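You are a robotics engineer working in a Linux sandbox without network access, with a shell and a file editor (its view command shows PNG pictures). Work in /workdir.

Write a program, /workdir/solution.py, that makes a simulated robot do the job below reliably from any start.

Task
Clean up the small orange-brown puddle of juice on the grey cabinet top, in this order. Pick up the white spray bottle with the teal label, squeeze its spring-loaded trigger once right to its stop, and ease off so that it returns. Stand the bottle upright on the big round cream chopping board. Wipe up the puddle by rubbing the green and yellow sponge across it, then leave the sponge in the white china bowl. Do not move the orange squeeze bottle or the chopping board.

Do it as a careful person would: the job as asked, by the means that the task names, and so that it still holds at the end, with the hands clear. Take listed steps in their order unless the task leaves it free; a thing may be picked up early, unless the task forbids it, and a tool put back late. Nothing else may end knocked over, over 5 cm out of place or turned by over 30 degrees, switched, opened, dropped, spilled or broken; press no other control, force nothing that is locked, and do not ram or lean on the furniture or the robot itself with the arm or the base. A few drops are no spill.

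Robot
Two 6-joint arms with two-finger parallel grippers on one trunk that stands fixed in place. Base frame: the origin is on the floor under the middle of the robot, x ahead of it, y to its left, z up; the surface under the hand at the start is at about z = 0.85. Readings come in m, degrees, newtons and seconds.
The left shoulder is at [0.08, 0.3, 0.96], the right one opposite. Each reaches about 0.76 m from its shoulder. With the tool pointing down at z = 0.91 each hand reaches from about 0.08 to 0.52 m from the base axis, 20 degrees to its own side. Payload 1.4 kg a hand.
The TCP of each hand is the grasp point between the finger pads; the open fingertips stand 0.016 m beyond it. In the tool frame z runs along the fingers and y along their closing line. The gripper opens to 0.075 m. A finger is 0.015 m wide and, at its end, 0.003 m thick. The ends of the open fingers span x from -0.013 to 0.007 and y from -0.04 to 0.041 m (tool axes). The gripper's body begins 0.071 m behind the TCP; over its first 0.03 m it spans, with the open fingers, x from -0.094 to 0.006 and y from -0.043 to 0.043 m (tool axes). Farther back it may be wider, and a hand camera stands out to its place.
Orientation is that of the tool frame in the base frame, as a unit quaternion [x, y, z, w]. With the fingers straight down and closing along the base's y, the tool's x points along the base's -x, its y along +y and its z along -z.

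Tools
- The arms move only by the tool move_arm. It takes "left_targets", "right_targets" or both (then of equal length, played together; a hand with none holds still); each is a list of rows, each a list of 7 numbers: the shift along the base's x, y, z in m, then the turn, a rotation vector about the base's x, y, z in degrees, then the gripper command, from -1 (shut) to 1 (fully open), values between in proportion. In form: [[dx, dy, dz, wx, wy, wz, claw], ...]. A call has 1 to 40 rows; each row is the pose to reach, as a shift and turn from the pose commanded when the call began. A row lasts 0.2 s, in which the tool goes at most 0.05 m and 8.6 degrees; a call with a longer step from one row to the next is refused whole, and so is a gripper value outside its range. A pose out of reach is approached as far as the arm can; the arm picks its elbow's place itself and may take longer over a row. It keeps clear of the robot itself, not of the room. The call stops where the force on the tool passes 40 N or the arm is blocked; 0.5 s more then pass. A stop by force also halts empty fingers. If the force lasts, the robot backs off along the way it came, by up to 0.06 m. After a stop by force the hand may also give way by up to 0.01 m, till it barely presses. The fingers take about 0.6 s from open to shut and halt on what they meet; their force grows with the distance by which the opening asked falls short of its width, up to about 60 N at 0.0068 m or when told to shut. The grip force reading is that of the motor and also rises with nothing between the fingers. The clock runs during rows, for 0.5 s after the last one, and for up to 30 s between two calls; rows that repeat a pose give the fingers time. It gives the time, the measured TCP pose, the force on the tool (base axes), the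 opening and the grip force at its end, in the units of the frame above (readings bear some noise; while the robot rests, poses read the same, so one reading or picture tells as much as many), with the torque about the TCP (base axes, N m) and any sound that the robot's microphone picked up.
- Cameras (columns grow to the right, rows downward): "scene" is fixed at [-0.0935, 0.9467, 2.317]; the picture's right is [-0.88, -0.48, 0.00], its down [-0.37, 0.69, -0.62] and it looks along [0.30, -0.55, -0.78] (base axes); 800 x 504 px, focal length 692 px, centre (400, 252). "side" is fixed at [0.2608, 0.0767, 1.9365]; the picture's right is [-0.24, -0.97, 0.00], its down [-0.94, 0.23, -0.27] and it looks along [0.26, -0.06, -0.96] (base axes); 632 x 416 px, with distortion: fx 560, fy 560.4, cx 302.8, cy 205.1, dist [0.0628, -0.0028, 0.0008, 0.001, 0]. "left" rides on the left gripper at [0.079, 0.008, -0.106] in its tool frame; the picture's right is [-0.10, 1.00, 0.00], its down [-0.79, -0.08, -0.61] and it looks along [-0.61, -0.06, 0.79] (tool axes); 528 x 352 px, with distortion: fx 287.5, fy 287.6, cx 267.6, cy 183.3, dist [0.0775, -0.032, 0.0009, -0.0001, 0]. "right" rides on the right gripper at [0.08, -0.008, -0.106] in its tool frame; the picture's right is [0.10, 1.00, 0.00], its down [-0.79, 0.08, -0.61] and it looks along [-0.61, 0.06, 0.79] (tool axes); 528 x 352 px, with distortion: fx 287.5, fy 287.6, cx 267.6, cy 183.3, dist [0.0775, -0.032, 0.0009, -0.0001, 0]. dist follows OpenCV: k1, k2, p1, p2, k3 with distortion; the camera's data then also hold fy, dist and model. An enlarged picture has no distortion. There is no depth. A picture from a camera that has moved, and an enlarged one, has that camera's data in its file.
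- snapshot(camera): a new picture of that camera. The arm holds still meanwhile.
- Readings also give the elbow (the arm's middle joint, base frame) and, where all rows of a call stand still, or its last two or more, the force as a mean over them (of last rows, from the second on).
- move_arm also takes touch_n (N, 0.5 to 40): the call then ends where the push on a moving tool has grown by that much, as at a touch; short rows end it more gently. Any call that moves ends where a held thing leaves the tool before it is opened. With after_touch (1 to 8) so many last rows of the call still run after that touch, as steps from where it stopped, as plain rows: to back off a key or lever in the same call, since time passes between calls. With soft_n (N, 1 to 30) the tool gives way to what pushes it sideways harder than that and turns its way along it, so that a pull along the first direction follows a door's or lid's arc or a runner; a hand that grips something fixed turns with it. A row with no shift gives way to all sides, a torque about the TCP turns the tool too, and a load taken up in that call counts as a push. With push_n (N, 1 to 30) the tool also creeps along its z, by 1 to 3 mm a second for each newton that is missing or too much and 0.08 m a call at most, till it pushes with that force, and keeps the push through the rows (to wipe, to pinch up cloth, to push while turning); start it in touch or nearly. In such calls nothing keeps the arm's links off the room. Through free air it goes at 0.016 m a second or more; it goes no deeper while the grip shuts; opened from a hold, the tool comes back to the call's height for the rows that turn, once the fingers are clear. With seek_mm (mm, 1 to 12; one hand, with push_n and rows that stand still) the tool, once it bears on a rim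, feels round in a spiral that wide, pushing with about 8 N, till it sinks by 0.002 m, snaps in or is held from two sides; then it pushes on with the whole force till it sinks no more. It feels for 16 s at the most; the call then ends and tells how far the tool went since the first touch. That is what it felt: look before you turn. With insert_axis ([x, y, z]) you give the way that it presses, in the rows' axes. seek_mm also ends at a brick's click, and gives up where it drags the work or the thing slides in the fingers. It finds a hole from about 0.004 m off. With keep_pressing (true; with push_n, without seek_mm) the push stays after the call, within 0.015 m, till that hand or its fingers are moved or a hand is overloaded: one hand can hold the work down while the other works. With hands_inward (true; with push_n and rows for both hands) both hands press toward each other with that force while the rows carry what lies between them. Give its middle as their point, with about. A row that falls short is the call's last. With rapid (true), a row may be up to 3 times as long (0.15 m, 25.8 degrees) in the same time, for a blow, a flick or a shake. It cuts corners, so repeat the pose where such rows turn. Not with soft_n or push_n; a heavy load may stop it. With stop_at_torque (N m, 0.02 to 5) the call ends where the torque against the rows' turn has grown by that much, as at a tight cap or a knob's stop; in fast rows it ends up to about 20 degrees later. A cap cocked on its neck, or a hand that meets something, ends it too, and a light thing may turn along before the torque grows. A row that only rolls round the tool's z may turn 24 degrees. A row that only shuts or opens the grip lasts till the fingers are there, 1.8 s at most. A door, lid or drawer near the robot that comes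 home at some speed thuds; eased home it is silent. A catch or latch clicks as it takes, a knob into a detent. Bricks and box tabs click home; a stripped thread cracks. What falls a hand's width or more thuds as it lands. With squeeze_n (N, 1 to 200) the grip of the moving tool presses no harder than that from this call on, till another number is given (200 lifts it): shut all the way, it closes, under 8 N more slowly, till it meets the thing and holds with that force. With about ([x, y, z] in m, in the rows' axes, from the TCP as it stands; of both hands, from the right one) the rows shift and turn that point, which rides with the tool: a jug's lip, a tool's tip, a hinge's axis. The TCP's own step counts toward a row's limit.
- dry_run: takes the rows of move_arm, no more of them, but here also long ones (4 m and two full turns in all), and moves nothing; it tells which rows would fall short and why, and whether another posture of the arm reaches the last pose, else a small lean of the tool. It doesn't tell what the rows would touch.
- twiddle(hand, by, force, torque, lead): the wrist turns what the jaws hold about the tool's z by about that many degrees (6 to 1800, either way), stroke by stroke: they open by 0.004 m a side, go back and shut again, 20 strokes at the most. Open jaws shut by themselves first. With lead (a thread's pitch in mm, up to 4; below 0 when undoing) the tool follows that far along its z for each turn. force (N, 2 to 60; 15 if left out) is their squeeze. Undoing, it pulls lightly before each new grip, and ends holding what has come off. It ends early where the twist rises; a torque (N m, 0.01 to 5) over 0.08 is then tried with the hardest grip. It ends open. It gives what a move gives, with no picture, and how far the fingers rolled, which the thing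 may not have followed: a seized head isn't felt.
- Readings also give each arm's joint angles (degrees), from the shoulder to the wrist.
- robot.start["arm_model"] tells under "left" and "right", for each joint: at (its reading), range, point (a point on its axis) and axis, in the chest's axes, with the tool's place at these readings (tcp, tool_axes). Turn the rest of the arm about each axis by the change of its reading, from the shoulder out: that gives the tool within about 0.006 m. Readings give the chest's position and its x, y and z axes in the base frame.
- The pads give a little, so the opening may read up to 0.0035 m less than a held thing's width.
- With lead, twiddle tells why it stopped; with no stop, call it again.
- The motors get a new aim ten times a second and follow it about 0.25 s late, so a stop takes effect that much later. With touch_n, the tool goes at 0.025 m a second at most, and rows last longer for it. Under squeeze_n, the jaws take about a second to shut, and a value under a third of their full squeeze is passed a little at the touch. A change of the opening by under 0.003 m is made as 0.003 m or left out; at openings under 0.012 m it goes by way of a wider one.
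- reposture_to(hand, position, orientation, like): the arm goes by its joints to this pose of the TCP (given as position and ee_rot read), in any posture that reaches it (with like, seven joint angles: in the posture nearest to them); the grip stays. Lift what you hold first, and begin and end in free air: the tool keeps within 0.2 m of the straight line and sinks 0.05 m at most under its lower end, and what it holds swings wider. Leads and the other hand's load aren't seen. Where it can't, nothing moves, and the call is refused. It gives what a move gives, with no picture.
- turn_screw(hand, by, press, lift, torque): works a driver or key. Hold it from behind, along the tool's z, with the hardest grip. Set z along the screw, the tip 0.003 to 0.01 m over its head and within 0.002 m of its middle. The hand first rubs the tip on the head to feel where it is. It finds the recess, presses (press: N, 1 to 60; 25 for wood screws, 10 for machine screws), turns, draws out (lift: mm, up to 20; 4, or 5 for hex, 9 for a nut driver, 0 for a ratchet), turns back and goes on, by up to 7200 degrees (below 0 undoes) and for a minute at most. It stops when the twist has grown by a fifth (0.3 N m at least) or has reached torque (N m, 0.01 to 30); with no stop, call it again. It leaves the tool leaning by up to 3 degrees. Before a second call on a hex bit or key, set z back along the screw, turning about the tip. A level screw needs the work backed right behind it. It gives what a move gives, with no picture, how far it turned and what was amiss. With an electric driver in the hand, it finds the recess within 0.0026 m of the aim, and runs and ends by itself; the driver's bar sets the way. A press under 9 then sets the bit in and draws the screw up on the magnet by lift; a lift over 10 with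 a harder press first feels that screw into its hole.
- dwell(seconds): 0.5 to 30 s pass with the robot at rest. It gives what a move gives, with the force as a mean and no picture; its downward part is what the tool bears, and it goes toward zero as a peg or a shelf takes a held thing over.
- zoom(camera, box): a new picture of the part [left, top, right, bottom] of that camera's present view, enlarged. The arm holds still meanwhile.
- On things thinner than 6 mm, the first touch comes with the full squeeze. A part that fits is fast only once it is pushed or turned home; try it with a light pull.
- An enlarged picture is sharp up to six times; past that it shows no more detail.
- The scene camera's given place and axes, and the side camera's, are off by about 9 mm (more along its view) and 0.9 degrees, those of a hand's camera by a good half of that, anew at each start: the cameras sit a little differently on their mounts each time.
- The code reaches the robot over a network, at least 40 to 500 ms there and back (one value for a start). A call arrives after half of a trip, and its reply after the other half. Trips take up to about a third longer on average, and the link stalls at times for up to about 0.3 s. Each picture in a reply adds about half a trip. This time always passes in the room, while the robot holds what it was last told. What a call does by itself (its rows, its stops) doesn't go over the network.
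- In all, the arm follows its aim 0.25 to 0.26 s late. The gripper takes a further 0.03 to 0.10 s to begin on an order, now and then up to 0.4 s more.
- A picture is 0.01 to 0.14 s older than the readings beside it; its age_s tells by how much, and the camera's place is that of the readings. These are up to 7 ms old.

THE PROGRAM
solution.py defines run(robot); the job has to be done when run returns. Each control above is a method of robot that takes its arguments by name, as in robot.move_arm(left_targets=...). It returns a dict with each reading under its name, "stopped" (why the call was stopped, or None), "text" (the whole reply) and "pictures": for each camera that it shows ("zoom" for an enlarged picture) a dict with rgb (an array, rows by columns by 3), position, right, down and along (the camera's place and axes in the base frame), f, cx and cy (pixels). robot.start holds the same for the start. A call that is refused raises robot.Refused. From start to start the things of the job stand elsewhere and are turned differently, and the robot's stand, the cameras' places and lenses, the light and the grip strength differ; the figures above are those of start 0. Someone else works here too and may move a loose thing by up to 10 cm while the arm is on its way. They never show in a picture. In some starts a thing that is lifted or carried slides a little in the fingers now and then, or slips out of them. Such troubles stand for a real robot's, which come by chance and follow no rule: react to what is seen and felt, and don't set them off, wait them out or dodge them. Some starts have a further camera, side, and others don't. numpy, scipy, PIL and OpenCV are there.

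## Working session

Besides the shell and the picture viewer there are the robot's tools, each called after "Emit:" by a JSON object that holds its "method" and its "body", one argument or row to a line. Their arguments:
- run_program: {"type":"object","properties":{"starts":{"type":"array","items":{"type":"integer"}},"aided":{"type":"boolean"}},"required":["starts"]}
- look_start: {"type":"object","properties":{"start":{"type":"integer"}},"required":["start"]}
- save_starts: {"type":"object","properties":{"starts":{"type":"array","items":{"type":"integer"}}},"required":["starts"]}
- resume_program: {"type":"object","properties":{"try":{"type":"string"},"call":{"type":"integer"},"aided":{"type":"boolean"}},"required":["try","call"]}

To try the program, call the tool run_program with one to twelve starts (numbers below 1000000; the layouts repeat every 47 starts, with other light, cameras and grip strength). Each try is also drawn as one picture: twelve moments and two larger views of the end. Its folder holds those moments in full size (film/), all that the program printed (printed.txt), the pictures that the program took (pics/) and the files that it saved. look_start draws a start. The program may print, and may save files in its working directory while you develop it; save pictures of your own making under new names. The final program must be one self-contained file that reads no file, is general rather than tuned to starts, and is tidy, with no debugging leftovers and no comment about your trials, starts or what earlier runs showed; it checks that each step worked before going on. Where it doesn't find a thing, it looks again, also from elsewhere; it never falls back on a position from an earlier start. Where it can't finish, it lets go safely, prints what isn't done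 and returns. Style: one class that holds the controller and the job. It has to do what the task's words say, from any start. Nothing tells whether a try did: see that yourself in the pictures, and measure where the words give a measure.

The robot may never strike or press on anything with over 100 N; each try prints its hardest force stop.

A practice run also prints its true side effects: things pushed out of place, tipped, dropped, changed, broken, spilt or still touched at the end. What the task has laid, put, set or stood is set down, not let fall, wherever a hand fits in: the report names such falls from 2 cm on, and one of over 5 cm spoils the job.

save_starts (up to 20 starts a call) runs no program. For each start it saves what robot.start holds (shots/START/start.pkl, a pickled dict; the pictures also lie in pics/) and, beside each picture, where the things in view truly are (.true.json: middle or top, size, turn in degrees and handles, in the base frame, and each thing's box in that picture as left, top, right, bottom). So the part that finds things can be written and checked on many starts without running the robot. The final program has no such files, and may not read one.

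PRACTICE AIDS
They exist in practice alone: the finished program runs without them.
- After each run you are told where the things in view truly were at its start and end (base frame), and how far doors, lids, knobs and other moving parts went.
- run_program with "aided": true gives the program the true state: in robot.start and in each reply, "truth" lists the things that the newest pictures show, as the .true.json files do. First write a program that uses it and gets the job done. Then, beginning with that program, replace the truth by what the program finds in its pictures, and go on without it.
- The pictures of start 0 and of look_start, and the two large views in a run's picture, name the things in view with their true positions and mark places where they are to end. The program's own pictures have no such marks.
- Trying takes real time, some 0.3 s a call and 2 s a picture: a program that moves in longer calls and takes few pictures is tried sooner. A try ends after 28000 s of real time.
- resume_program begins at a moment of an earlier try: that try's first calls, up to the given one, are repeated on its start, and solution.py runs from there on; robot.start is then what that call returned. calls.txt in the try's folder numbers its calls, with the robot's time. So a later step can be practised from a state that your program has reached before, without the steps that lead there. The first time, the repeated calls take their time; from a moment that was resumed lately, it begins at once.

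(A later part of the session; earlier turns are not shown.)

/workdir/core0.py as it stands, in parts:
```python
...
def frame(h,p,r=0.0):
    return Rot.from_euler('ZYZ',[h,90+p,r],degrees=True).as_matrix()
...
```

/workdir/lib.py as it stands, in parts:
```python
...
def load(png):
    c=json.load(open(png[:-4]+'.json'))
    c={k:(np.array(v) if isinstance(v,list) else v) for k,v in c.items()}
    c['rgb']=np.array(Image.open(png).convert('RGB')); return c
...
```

View /workdir/v/a.png

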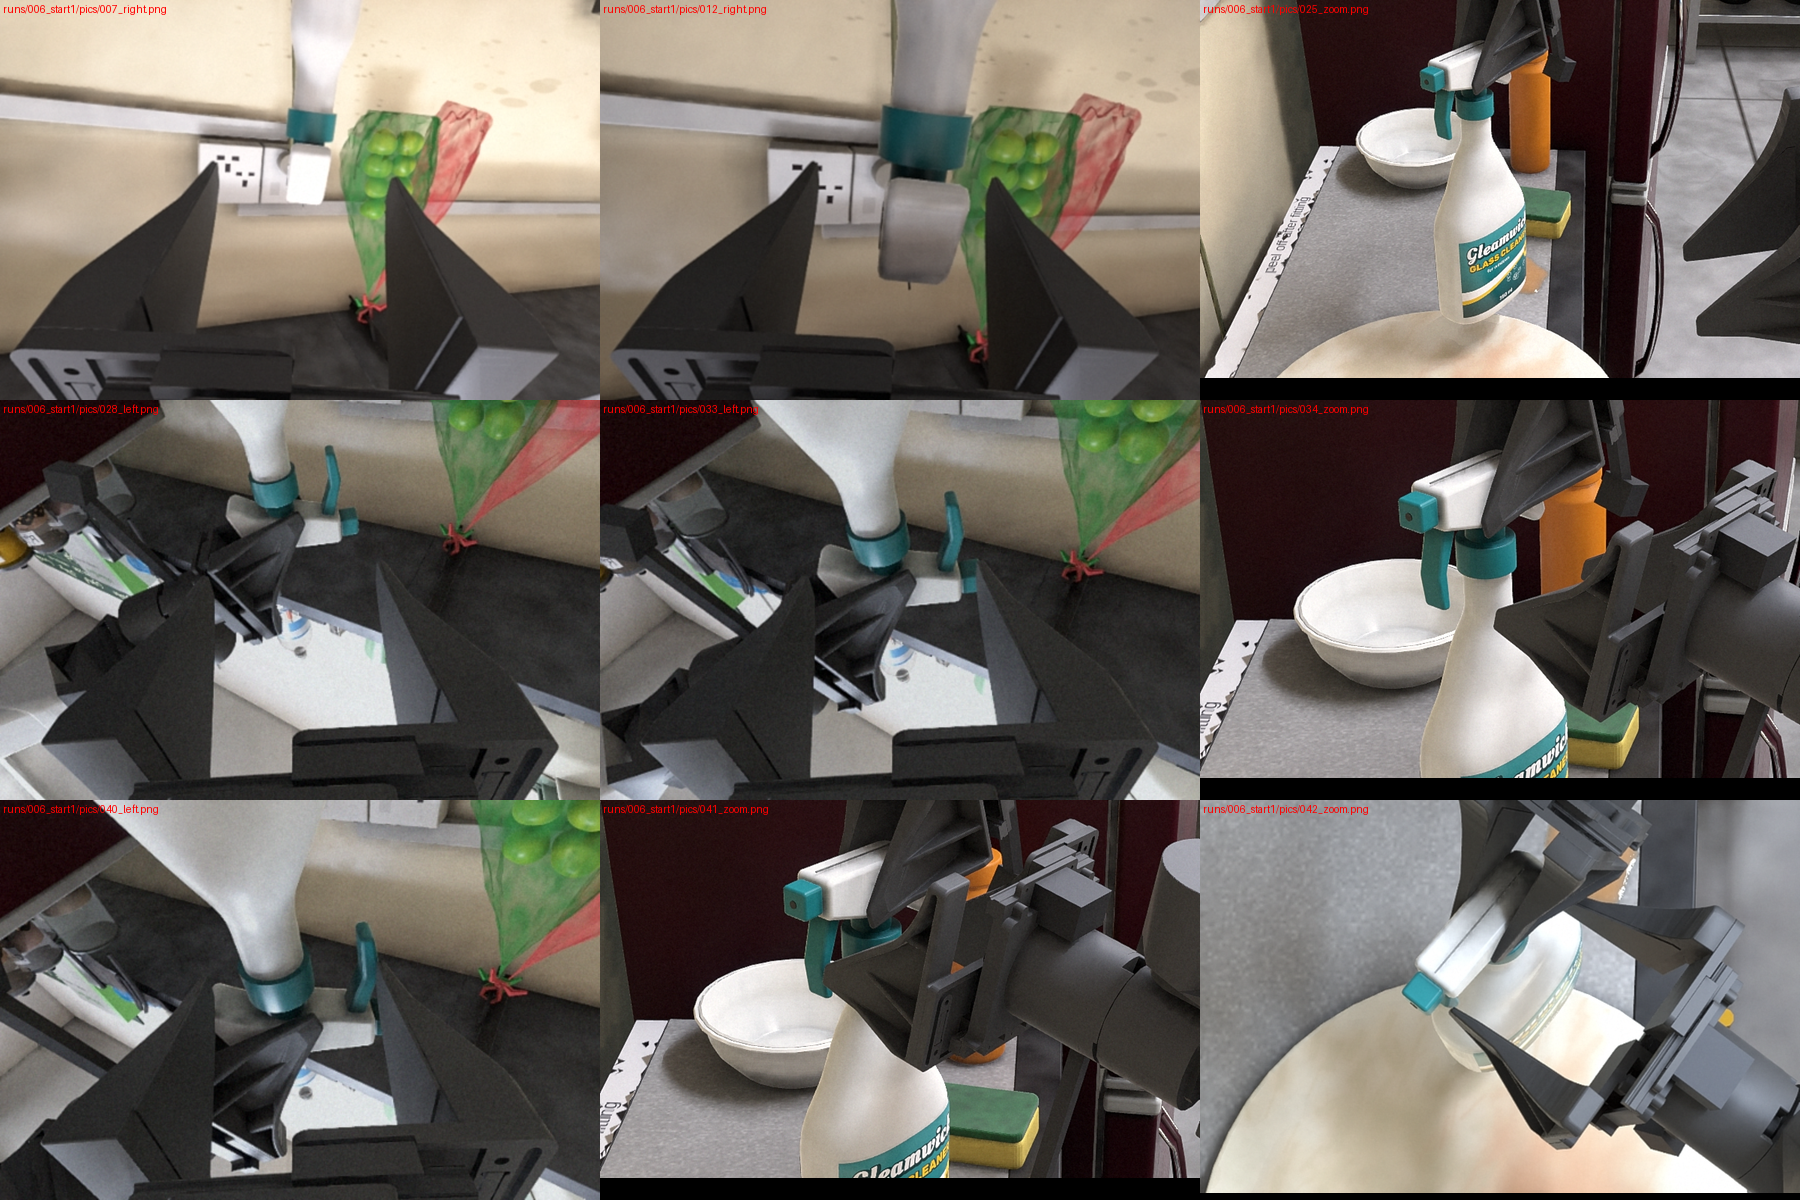

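```bash
cd /workdir && mkdir -p old && cp -r src old/src0 && cat > src/a_head.py <<'E'
"""Squeeze a spray bottle, stand it on a board, wipe up a puddle and put the sponge in a bowl.

Lengths are in metres, angles in degrees and forces in newtons. A pose is a 4 x 4 matrix; most
helpers also take stacks of them. The fixed cameras give the layout, and every grasp is then
guided by the camera on that hand.
"""
from itertools import product

import cv2
import numpy as np
from numpy.linalg import inv, norm
from scipy.ndimage import map_coordinates
from scipy.spatial.transform import Rotation

X, Y, Z = range(3)
HANDS = ("left", "right")
OTHER = {"left": "right", "right": "left"}
TOP = 0.85                                  # height of the cabinet top
AREA = ((0.34, 0.90), (-0.50, 0.50))        # the part of it in front of the robot
OPEN = 0.075                                # widest opening of a gripper
BOARD_RADIUS, BOARD_HEIGHT = 0.178, 0.016
BOWL_RADIUS, BOWL_HEIGHT = 0.079, 0.056


# ---------------------------------------------------------------- poses

def shift(x=0.0, y=0.0, z=0.0):
    offset = np.stack(np.broadcast_arrays(x, y, z), axis=-1)
    pose = np.tile(np.eye(4), offset.shape[:-1] + (1, 1))
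    pose[..., :3, 3] = offset
    return pose


def turn(axis, degrees):
    angle, a, b = np.radians(degrees), (axis + 1) % 3, (axis + 2) % 3
    pose = np.tile(np.eye(4), np.shape(angle) + (1, 1))
    pose[..., a, a] = pose[..., b, b] = np.cos(angle)
    pose[..., b, a], pose[..., a, b] = np.sin(angle), -np.sin(angle)
    return pose


def pose_from(position, rotation):
    pose = shift(*np.transpose(position))
    pose[..., :3, :3] = rotation.as_matrix()
    return pose


def pointing(heading, pitch, lean=0.0):
    """Tool orientation that faces `heading`, dips by `pitch` and leans sideways by `lean`."""
    return turn(Z, heading) @ turn(X, lean) @ turn(Y, 90.0 + pitch)


def place_of(pose):
    return pose[..., :3, 3]


def rotation_of(pose):
    return Rotation.from_matrix(pose[..., :3, :3])


def heading_of(pose):
    return np.degrees(np.arctan2(pose[..., 1, 0], pose[..., 0, 0]))


def tilt_of(pose):
    return np.degrees(np.arccos(np.clip(pose[..., 2, 2], -1, 1)))


def carry(pose, points):
    """Points given in the frame of `pose`, expressed in the outer frame."""
    origin = place_of(pose) if np.ndim(points) == 1 else place_of(pose)[..., None, :]
    return points @ np.swapaxes(pose[..., :3, :3], -1, -2) + origin


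def apart(a, b):
    """Distance and angle between poses."""
    cosine = ((a[..., :3, :3] * b[..., :3, :3]).sum(axis=(-1, -2)) - 1) / 2
    return norm(place_of(a) - place_of(b), axis=-1), np.degrees(np.arccos(np.clip(cosine, -1, 1)))


def between(a, b, step, angle_step):
    """Poses on the straight way from a to b, without a."""
    distance, angle = apart(a, b)
    count = int(max(1, np.ceil(distance / step), np.ceil(angle / angle_step)))
    share = np.arange(1, count + 1)[:, None] / count
    swing = (rotation_of(b) * rotation_of(a).inv()).as_rotvec()
    return pose_from(place_of(a) + share * (place_of(b) - place_of(a)),
                     Rotation.from_rotvec(share * swing) * rotation_of(a))


def combinations(*ranges):
    """One flat array for each range; together they list every combination of values."""
    return [grid.ravel() for grid in np.meshgrid(*ranges, indexing="ij")]


def ramp(value, low, high):
    return np.clip((value - low) / (high - low), 0, 1)


E
cat > src/b_arm.py <<'E'
# ---------------------------------------------------------------- the arms

# Joints: swing, shoulder, elbow, wrist pitch, wrist yaw, wrist roll.
BASES = {"left": np.array([0.06, 0.3, 0.96]), "right": np.array([0.06, -0.3, 0.96])}
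UPPER_ARM, FOREARM, WRIST, TOOL = 0.264, np.array([-0.06, 0.0, 0.245]), 0.074, np.array([0.044, 0.0, 0.1663])
LOWEST = np.array([-100.0, -86.0, 25.0, -87.0, -87.0, -116.0])
HIGHEST = np.array([100.0, 116.0, 172.0, 87.0, 87.0, 116.0])
STIFFNESS = np.radians([80.0, 80.0, 80.0, 10.0, 10.0, 10.0])    # N m for each degree of deflection
FRICTION = np.array([0.2, 0.6, 0.55, 0.4, 0.25, 0.25])          # degrees by which a joint trails

# Spheres (x, y, z, radius) that cover the upper arm, forearm, wrist and gripper, each in its frame.
LINK_SPHERES = [
    [(0, 0, z, 0.04) for z in (0.07, 0.12, 0.17, 0.22)],
    [(0, 0, 0, 0.045), (-0.035, 0, 0.03, 0.04)] + [(-0.06, 0, z, 0.032) for z in (0.07, 0.11, 0.15, 0.2)],
    [(0, 0, 0, 0.04), (-0.045, 0, 0.03, 0.035), (-0.057, 0, 0.074, 0.038)],
    [(-0.044, 0, z, 0.033) for z in (-0.11, -0.14, -0.17)]
    + [(x, y, -0.08, 0.019) for x in (-0.01, -0.044, -0.078) for y in (-0.04, 0, 0.04)]
    + [(x, 0, -0.12, 0.014) for x in (0.0, 0.025, 0.05)] + [(0.085, 0, -0.118, 0.025)]]
FINGER_SPHERES = [(0, 0.002, 0.01, 0.007), (-0.001, 0.004, -0.006, 0.008), (-0.018, 0.004, -0.006, 0.008),
                  (-0.003, 0.006, -0.027, 0.01), (-0.036, 0.006, -0.027, 0.01),
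                  (-0.005, 0.008, -0.05, 0.012), (-0.032, 0.008, -0.05, 0.012), (-0.06, 0.008, -0.05, 0.012)]


def link_poses(hand, joints):
    swing, shoulder, elbow, pitch, yaw, roll = np.moveaxis(joints, -1, 0)
    upper = shift(*BASES[hand]) @ turn(Z, swing) @ shift(0.02) @ turn(Y, shoulder)
    fore = upper @ shift(z=UPPER_ARM) @ turn(Y, elbow)
    wrist = fore @ shift(*FOREARM) @ turn(Y, pitch)
    return upper, fore, wrist, wrist @ shift(z=WRIST) @ turn(X, yaw) @ turn(Z, roll) @ shift(*TOOL)


def tool_pose(hand, joints):
    return link_poses(hand, joints)[-1]


def joints_for(hand, tool):
    """Joint angles for tool poses; out of reach, the elbow comes out beyond its limit."""
    x, y, z = np.moveaxis(carry(tool, -TOOL) - BASES[hand], -1, 0)
    swing = np.arctan2(y, x)
    local = turn(Z, -np.degrees(swing)) @ tool
    pitch = np.arctan2(local[..., 0, 2], local[..., 2, 2]) % (2 * np.pi)
    out, up = np.hypot(x, y) - 0.02 - WRIST * np.sin(pitch), z - WRIST * np.cos(pitch)
    fore = norm(FOREARM)
    bend = np.arccos(np.clip((out ** 2 + up ** 2 - UPPER_ARM ** 2 - fore ** 2) / (2 * UPPER_ARM * fore), -1, 1))
    shoulder = np.arctan2(out, up) - np.arctan2(fore * np.sin(bend), UPPER_ARM + fore * np.cos(bend))
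    elbow = bend - np.arctan2(FOREARM[0], FOREARM[2])
    yaw, roll = -np.arcsin(np.clip(local[..., 1, 2], -1, 1)), np.arctan2(local[..., 1, 0], local[..., 1, 1])
    return np.degrees(np.stack([swing, shoulder, elbow, pitch - shoulder - elbow, yaw, roll], axis=-1))


def sag(hand, joints, load):
    """Extra command with which the soft joints bear a downward force at the TCP."""
    nudged = tool_pose(hand, joints[..., None, :] + 0.01 * np.eye(6))[..., 2, 3]
    lever = (nudged - tool_pose(hand, joints)[..., None, 2, 3]) / np.radians(0.01)
    return lever * np.asarray(load)[..., None] / STIFFNESS


def slack(joints):
    """Degrees left to the nearest joint limit."""
    return np.minimum(joints - LOWEST, HIGHEST - joints).min(axis=-1)


def strain(joints):
    """Cost of a posture: it grows near the joint limits and as the arm stretches."""
    cost = ramp(slack(joints), 12, 0) ** 2 + ramp(joints[..., 2], 60, 25) ** 2
    return np.where(slack(joints) < 0, np.inf, cost)


def arm_spheres(hand, joints, opening=OPEN, held=()):
    """Centres and radii of the spheres that cover an arm and what it holds."""
    fingers = [(x, side * (opening / 2 + y), z, r) for x, y, z, r in FINGER_SPHERES for side in (-1, 1)]
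    groups = [np.array(group) for group in LINK_SPHERES[:3] + [LINK_SPHERES[3] + fingers + list(held)]]
    centres = [carry(pose, group[:, :3]) for pose, group in zip(link_poses(hand, joints), groups)]
    return np.concatenate(centres, axis=-2), np.vstack(groups)[:, 3]


def solid_distance(solid, points):
    """Signed distance to a solid (pose, half sizes, radius of its upright edges)."""
    pose, half, corner = solid
    x, y, z = np.moveaxis(np.abs((points - place_of(pose)) @ pose[:3, :3]) - half, -1, 0)

    def joined(a, b):
        return np.sqrt(np.maximum(a, 0) ** 2 + np.maximum(b, 0) ** 2) + np.minimum(np.maximum(a, b), 0)

    return joined(joined(x + corner, y + corner) - corner, z)


def sphere_gap(first, second):
    """Smallest gap between two sets of spheres."""
    (a, a_radii), (b, b_radii) = first, second
    squares = (a ** 2).sum(-1)[..., None] + (b ** 2).sum(-1)[..., None, :] - 2 * a @ np.swapaxes(b, -1, -2)
    return (np.sqrt(np.maximum(squares, 0)) - a_radii[:, None] - b_radii).min(axis=(-1, -2))


def block(low, high):
    low, high = np.array(low), np.array(high)
    return shift(*(low + high) / 2), (high - low) / 2, 0.0


E
cat > st1.py <<'E'
import json,glob,pickle,time
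exec(open('src/a_head.py').read()+open('src/b_arm.py').read())
np.set_printoptions(suppress=True,linewidth=200,precision=3)
def truth(s):
    th={}
    for f in glob.glob(f'shots/{s}/pics/*.true.json'):
        for t in json.load(open(f))['things']: th[t['name']]=t
    return th
if __name__=='__main__':
  for s in range(30):
    th=truth(s); b=th['spray bottle']; B=shift(*b['centre'][:2],TOP)@turn(Z,b['yaw']+180)
    d=pickle.load(open(f'shots/{s}/start.pkl','rb'))
    side,skew,pitch=combinations([0,180],np.arange(-60,61,5),[-8,0,8,15,22,30])
    line=f"{s:2d} cam {np.array(d['pictures']['scene']['position'])} yaw {(b['yaw']+360)%360-180:5.0f} D {norm(np.array(th['chopping board']['centre'][:2])-BASES['right'][:2]):.2f}"
    for h in HANDS:
        T=B@shift(0,0,.253)@pointing(side+skew,pitch)
        q=joints_for(h,shift(z=.04)@T); c=strain(q+sag(h,q,6.4))+(skew/25)**2+((pitch-15)/25)**2
        i=c.argmin(); line+=f" | {h[0]} "+(f"{c[i]:.2f} side {side[i]:3d} skew {skew[i]:3d} p {pitch[i]:2d} e {q[i,2]:.0f} y {q[i,4]:3.0f}" if np.isfinite(c[i]) else ' '*38)
    print(line)
  for p in (-8,0,8,15,22,30):
    r=np.arange(.5,.8,.002); q=joints_for('right',shift(.06+r,-.3,1.14)@pointing(0,p)); q=q+sag('right',q,6.4); print(p,r[slack(q)>0].max(), r[q[:,2]>40].max())
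E
python st1.py
```

```text
 0 cam [-0.093  0.947  2.317] yaw  -108 D 0.75 | l 2.52 side   0 skew  30 p -8 e 45 y  52 | r 0.12 side 180 skew  -5 p  8 e 62 y -60
 1 cam [0.5   0.731 1.483] yaw    17 D 0.71 | l                                        | r 0.14 side   0 skew   0 p  8 e 54 y  -2
 2 cam [0.313 0.502 1.728] yaw    90 D 0.64 | l 1.09 side 180 skew  15 p  0 e 41 y  46 | r 0.45 side   0 skew -15 p  8 e 58 y -71
 3 cam [0.337 0.729 1.556] yaw   100 D 0.69 | l 2.58 side 180 skew  25 p -8 e 35 y  25 | r 1.73 side   0 skew -25 p  0 e 40 y -73
 4 cam [0.101 0.65  1.588] yaw  -169 D 0.79 | l 2.44 side 180 skew -25 p -8 e 37 y -18 | r 0.45 side 180 skew   0 p  0 e 52 y  14
 5 cam [0.23  0.701 1.515] yaw    27 D 0.78 | l 3.86 side   0 skew -40 p -8 e 39 y -22 | r 0.27 side   0 skew   0 p  8 e 47 y  -7
 6 cam [0.386 0.554 1.758] yaw     6 D 0.79 | l 3.11 side   0 skew -30 p -8 e 34 y -10 | r 0.18 side   0 skew   0 p  8 e 51 y  17
 7 cam [0.369 0.551 1.727] yaw   179 D 0.78 | l                                        | r 0.16 side 180 skew   0 p  8 e 52 y  19
 8 cam [0.399 0.653 1.566] yaw  -142 D 0.75 | l 5.33 side 180 skew -50 p -8 e 38 y -30 | r 0.01 side 180 skew   0 p 15 e 58 y -26
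 9 cam [0.129 1.124 2.241] yaw     1 D 0.78 | l 0.65 side   0 skew -10 p  0 e 49 y -30 | r 0.08 side   0 skew   0 p  8 e 65 y  28
10 cam [0.216 0.941 1.894] yaw     5 D 0.89 | l 1.10 side   0 skew -15 p  0 e 41 y -21 | r 0.61 side   0 skew   5 p  0 e 46 y  20
11 cam [0.316 0.627 1.651] yaw    -2 D 0.72 | l 0.67 side   0 skew -10 p  0 e 49 y -33 | r 0.00 side   0 skew   0 p 15 e 71 y  28
12 cam [0.266 0.695 1.669] yaw  -169 D 0.75 | l 1.77 side 180 skew -20 p -8 e 44 y -30 | r 0.08 side 180 skew   0 p  8 e 65 y  12
13 cam [0.459 0.674 1.687] yaw    12 D 0.77 | l 1.64 side   0 skew -15 p -8 e 39 y -37 | r 0.08 side   0 skew   0 p  8 e 64 y  12
14 cam [0.138 0.61  1.69 ] yaw    12 D 0.80 | l 2.38 side   0 skew -25 p -8 e 37 y -20 | r 0.40 side   0 skew   0 p  0 e 55 y  13
15 cam [0.314 0.587 1.715] yaw  -148 D 0.78 | l 3.52 side 180 skew -35 p -8 e 35 y -39 | r 0.05 side 180 skew   0 p 15 e 54 y -15
16 cam [0.489 0.63  1.726] yaw   -23 D 0.70 | l 0.51 side   0 skew  -5 p  0 e 51 y -12 | r 0.07 side   0 skew   5 p 15 e 56 y  45
17 cam [0.586 0.643 1.687] yaw   117 D 0.79 | l 1.75 side 180 skew  15 p -8 e 37 y  16 | r 1.57 side 180 skew  25 p  0 e 46 y  69
18 cam [0.199 0.576 1.675] yaw  -135 D 0.82 | l                                        | r 0.40 side 180 skew   0 p  0 e 55 y -35
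19 cam [ 0.171 -0.41   1.785] yaw   -51 D 0.75 | l                                        | r 2.59 side   0 skew  30 p -8 e 43 y  51
20 cam [0.434 0.629 1.76 ] yaw   128 D 0.79 | l 0.61 side 180 skew   5 p  0 e 46 y  16 | r 0.85 side 180 skew  15 p  0 e 49 y  71
21 cam [0.329 1.012 1.832] yaw  -177 D 0.80 | l 1.29 side 180 skew -10 p -8 e 43 y -35 | r 0.03 side 180 skew   0 p 15 e 56 y  21
22 cam [0.472 0.792 1.542] yaw    90 D 0.78 | l 1.69 side 180 skew  20 p -8 e 46 y  46 | r 0.80 side   0 skew -15 p  0 e 52 y -68
23 cam [0.16  0.736 1.987] yaw    90 D 0.68 | l 1.09 side 180 skew  15 p  0 e 41 y  46 | r 0.45 side   0 skew -15 p  8 e 58 y -71
24 cam [0.528 0.724 1.58 ] yaw   -31 D 0.71 | l 1.30 side   0 skew  -5 p -8 e 40 y  -2 | r 0.15 side   0 skew   5 p  8 e 56 y  53
25 cam [0.07  0.903 1.891] yaw   -91 D 0.79 | l 2.22 side   0 skew  25 p -8 e 41 y  44 | r 1.18 side 180 skew -20 p  0 e 47 y -60
26 cam [0.247 0.714 1.645] yaw    46 D 0.79 | l 3.30 side   0 skew -35 p -8 e 38 y -54 | r 0.08 side   0 skew   0 p  8 e 64 y -30
27 cam [0.154 0.743 2.048] yaw   177 D 0.79 | l 0.17 side 180 skew  -5 p  8 e 54 y -21 | r 0.65 side 180 skew  10 p  0 e 50 y  29
28 cam [0.325 0.7   1.543] yaw   154 D 0.74 | l 0.59 side 180 skew   0 p  0 e 45 y  -9 | r 0.38 side 180 skew  10 p  8 e 49 y  46
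29 cam [0.26  0.552 1.727] yaw  -110 D 0.70 | l 5.72 side   0 skew  50 p -8 e 34 y  31 | r 0.33 side 180 skew -10 p  8 e 51 y -54
-8 0.7400000000000002 0.7260000000000002
0 0.7200000000000002 0.7060000000000002
8 0.6940000000000002 0.6800000000000002
15 0.6660000000000001 0.6520000000000001
22 0.6340000000000001 0.6180000000000001
30 0.5900000000000001 0.5740000000000001
```

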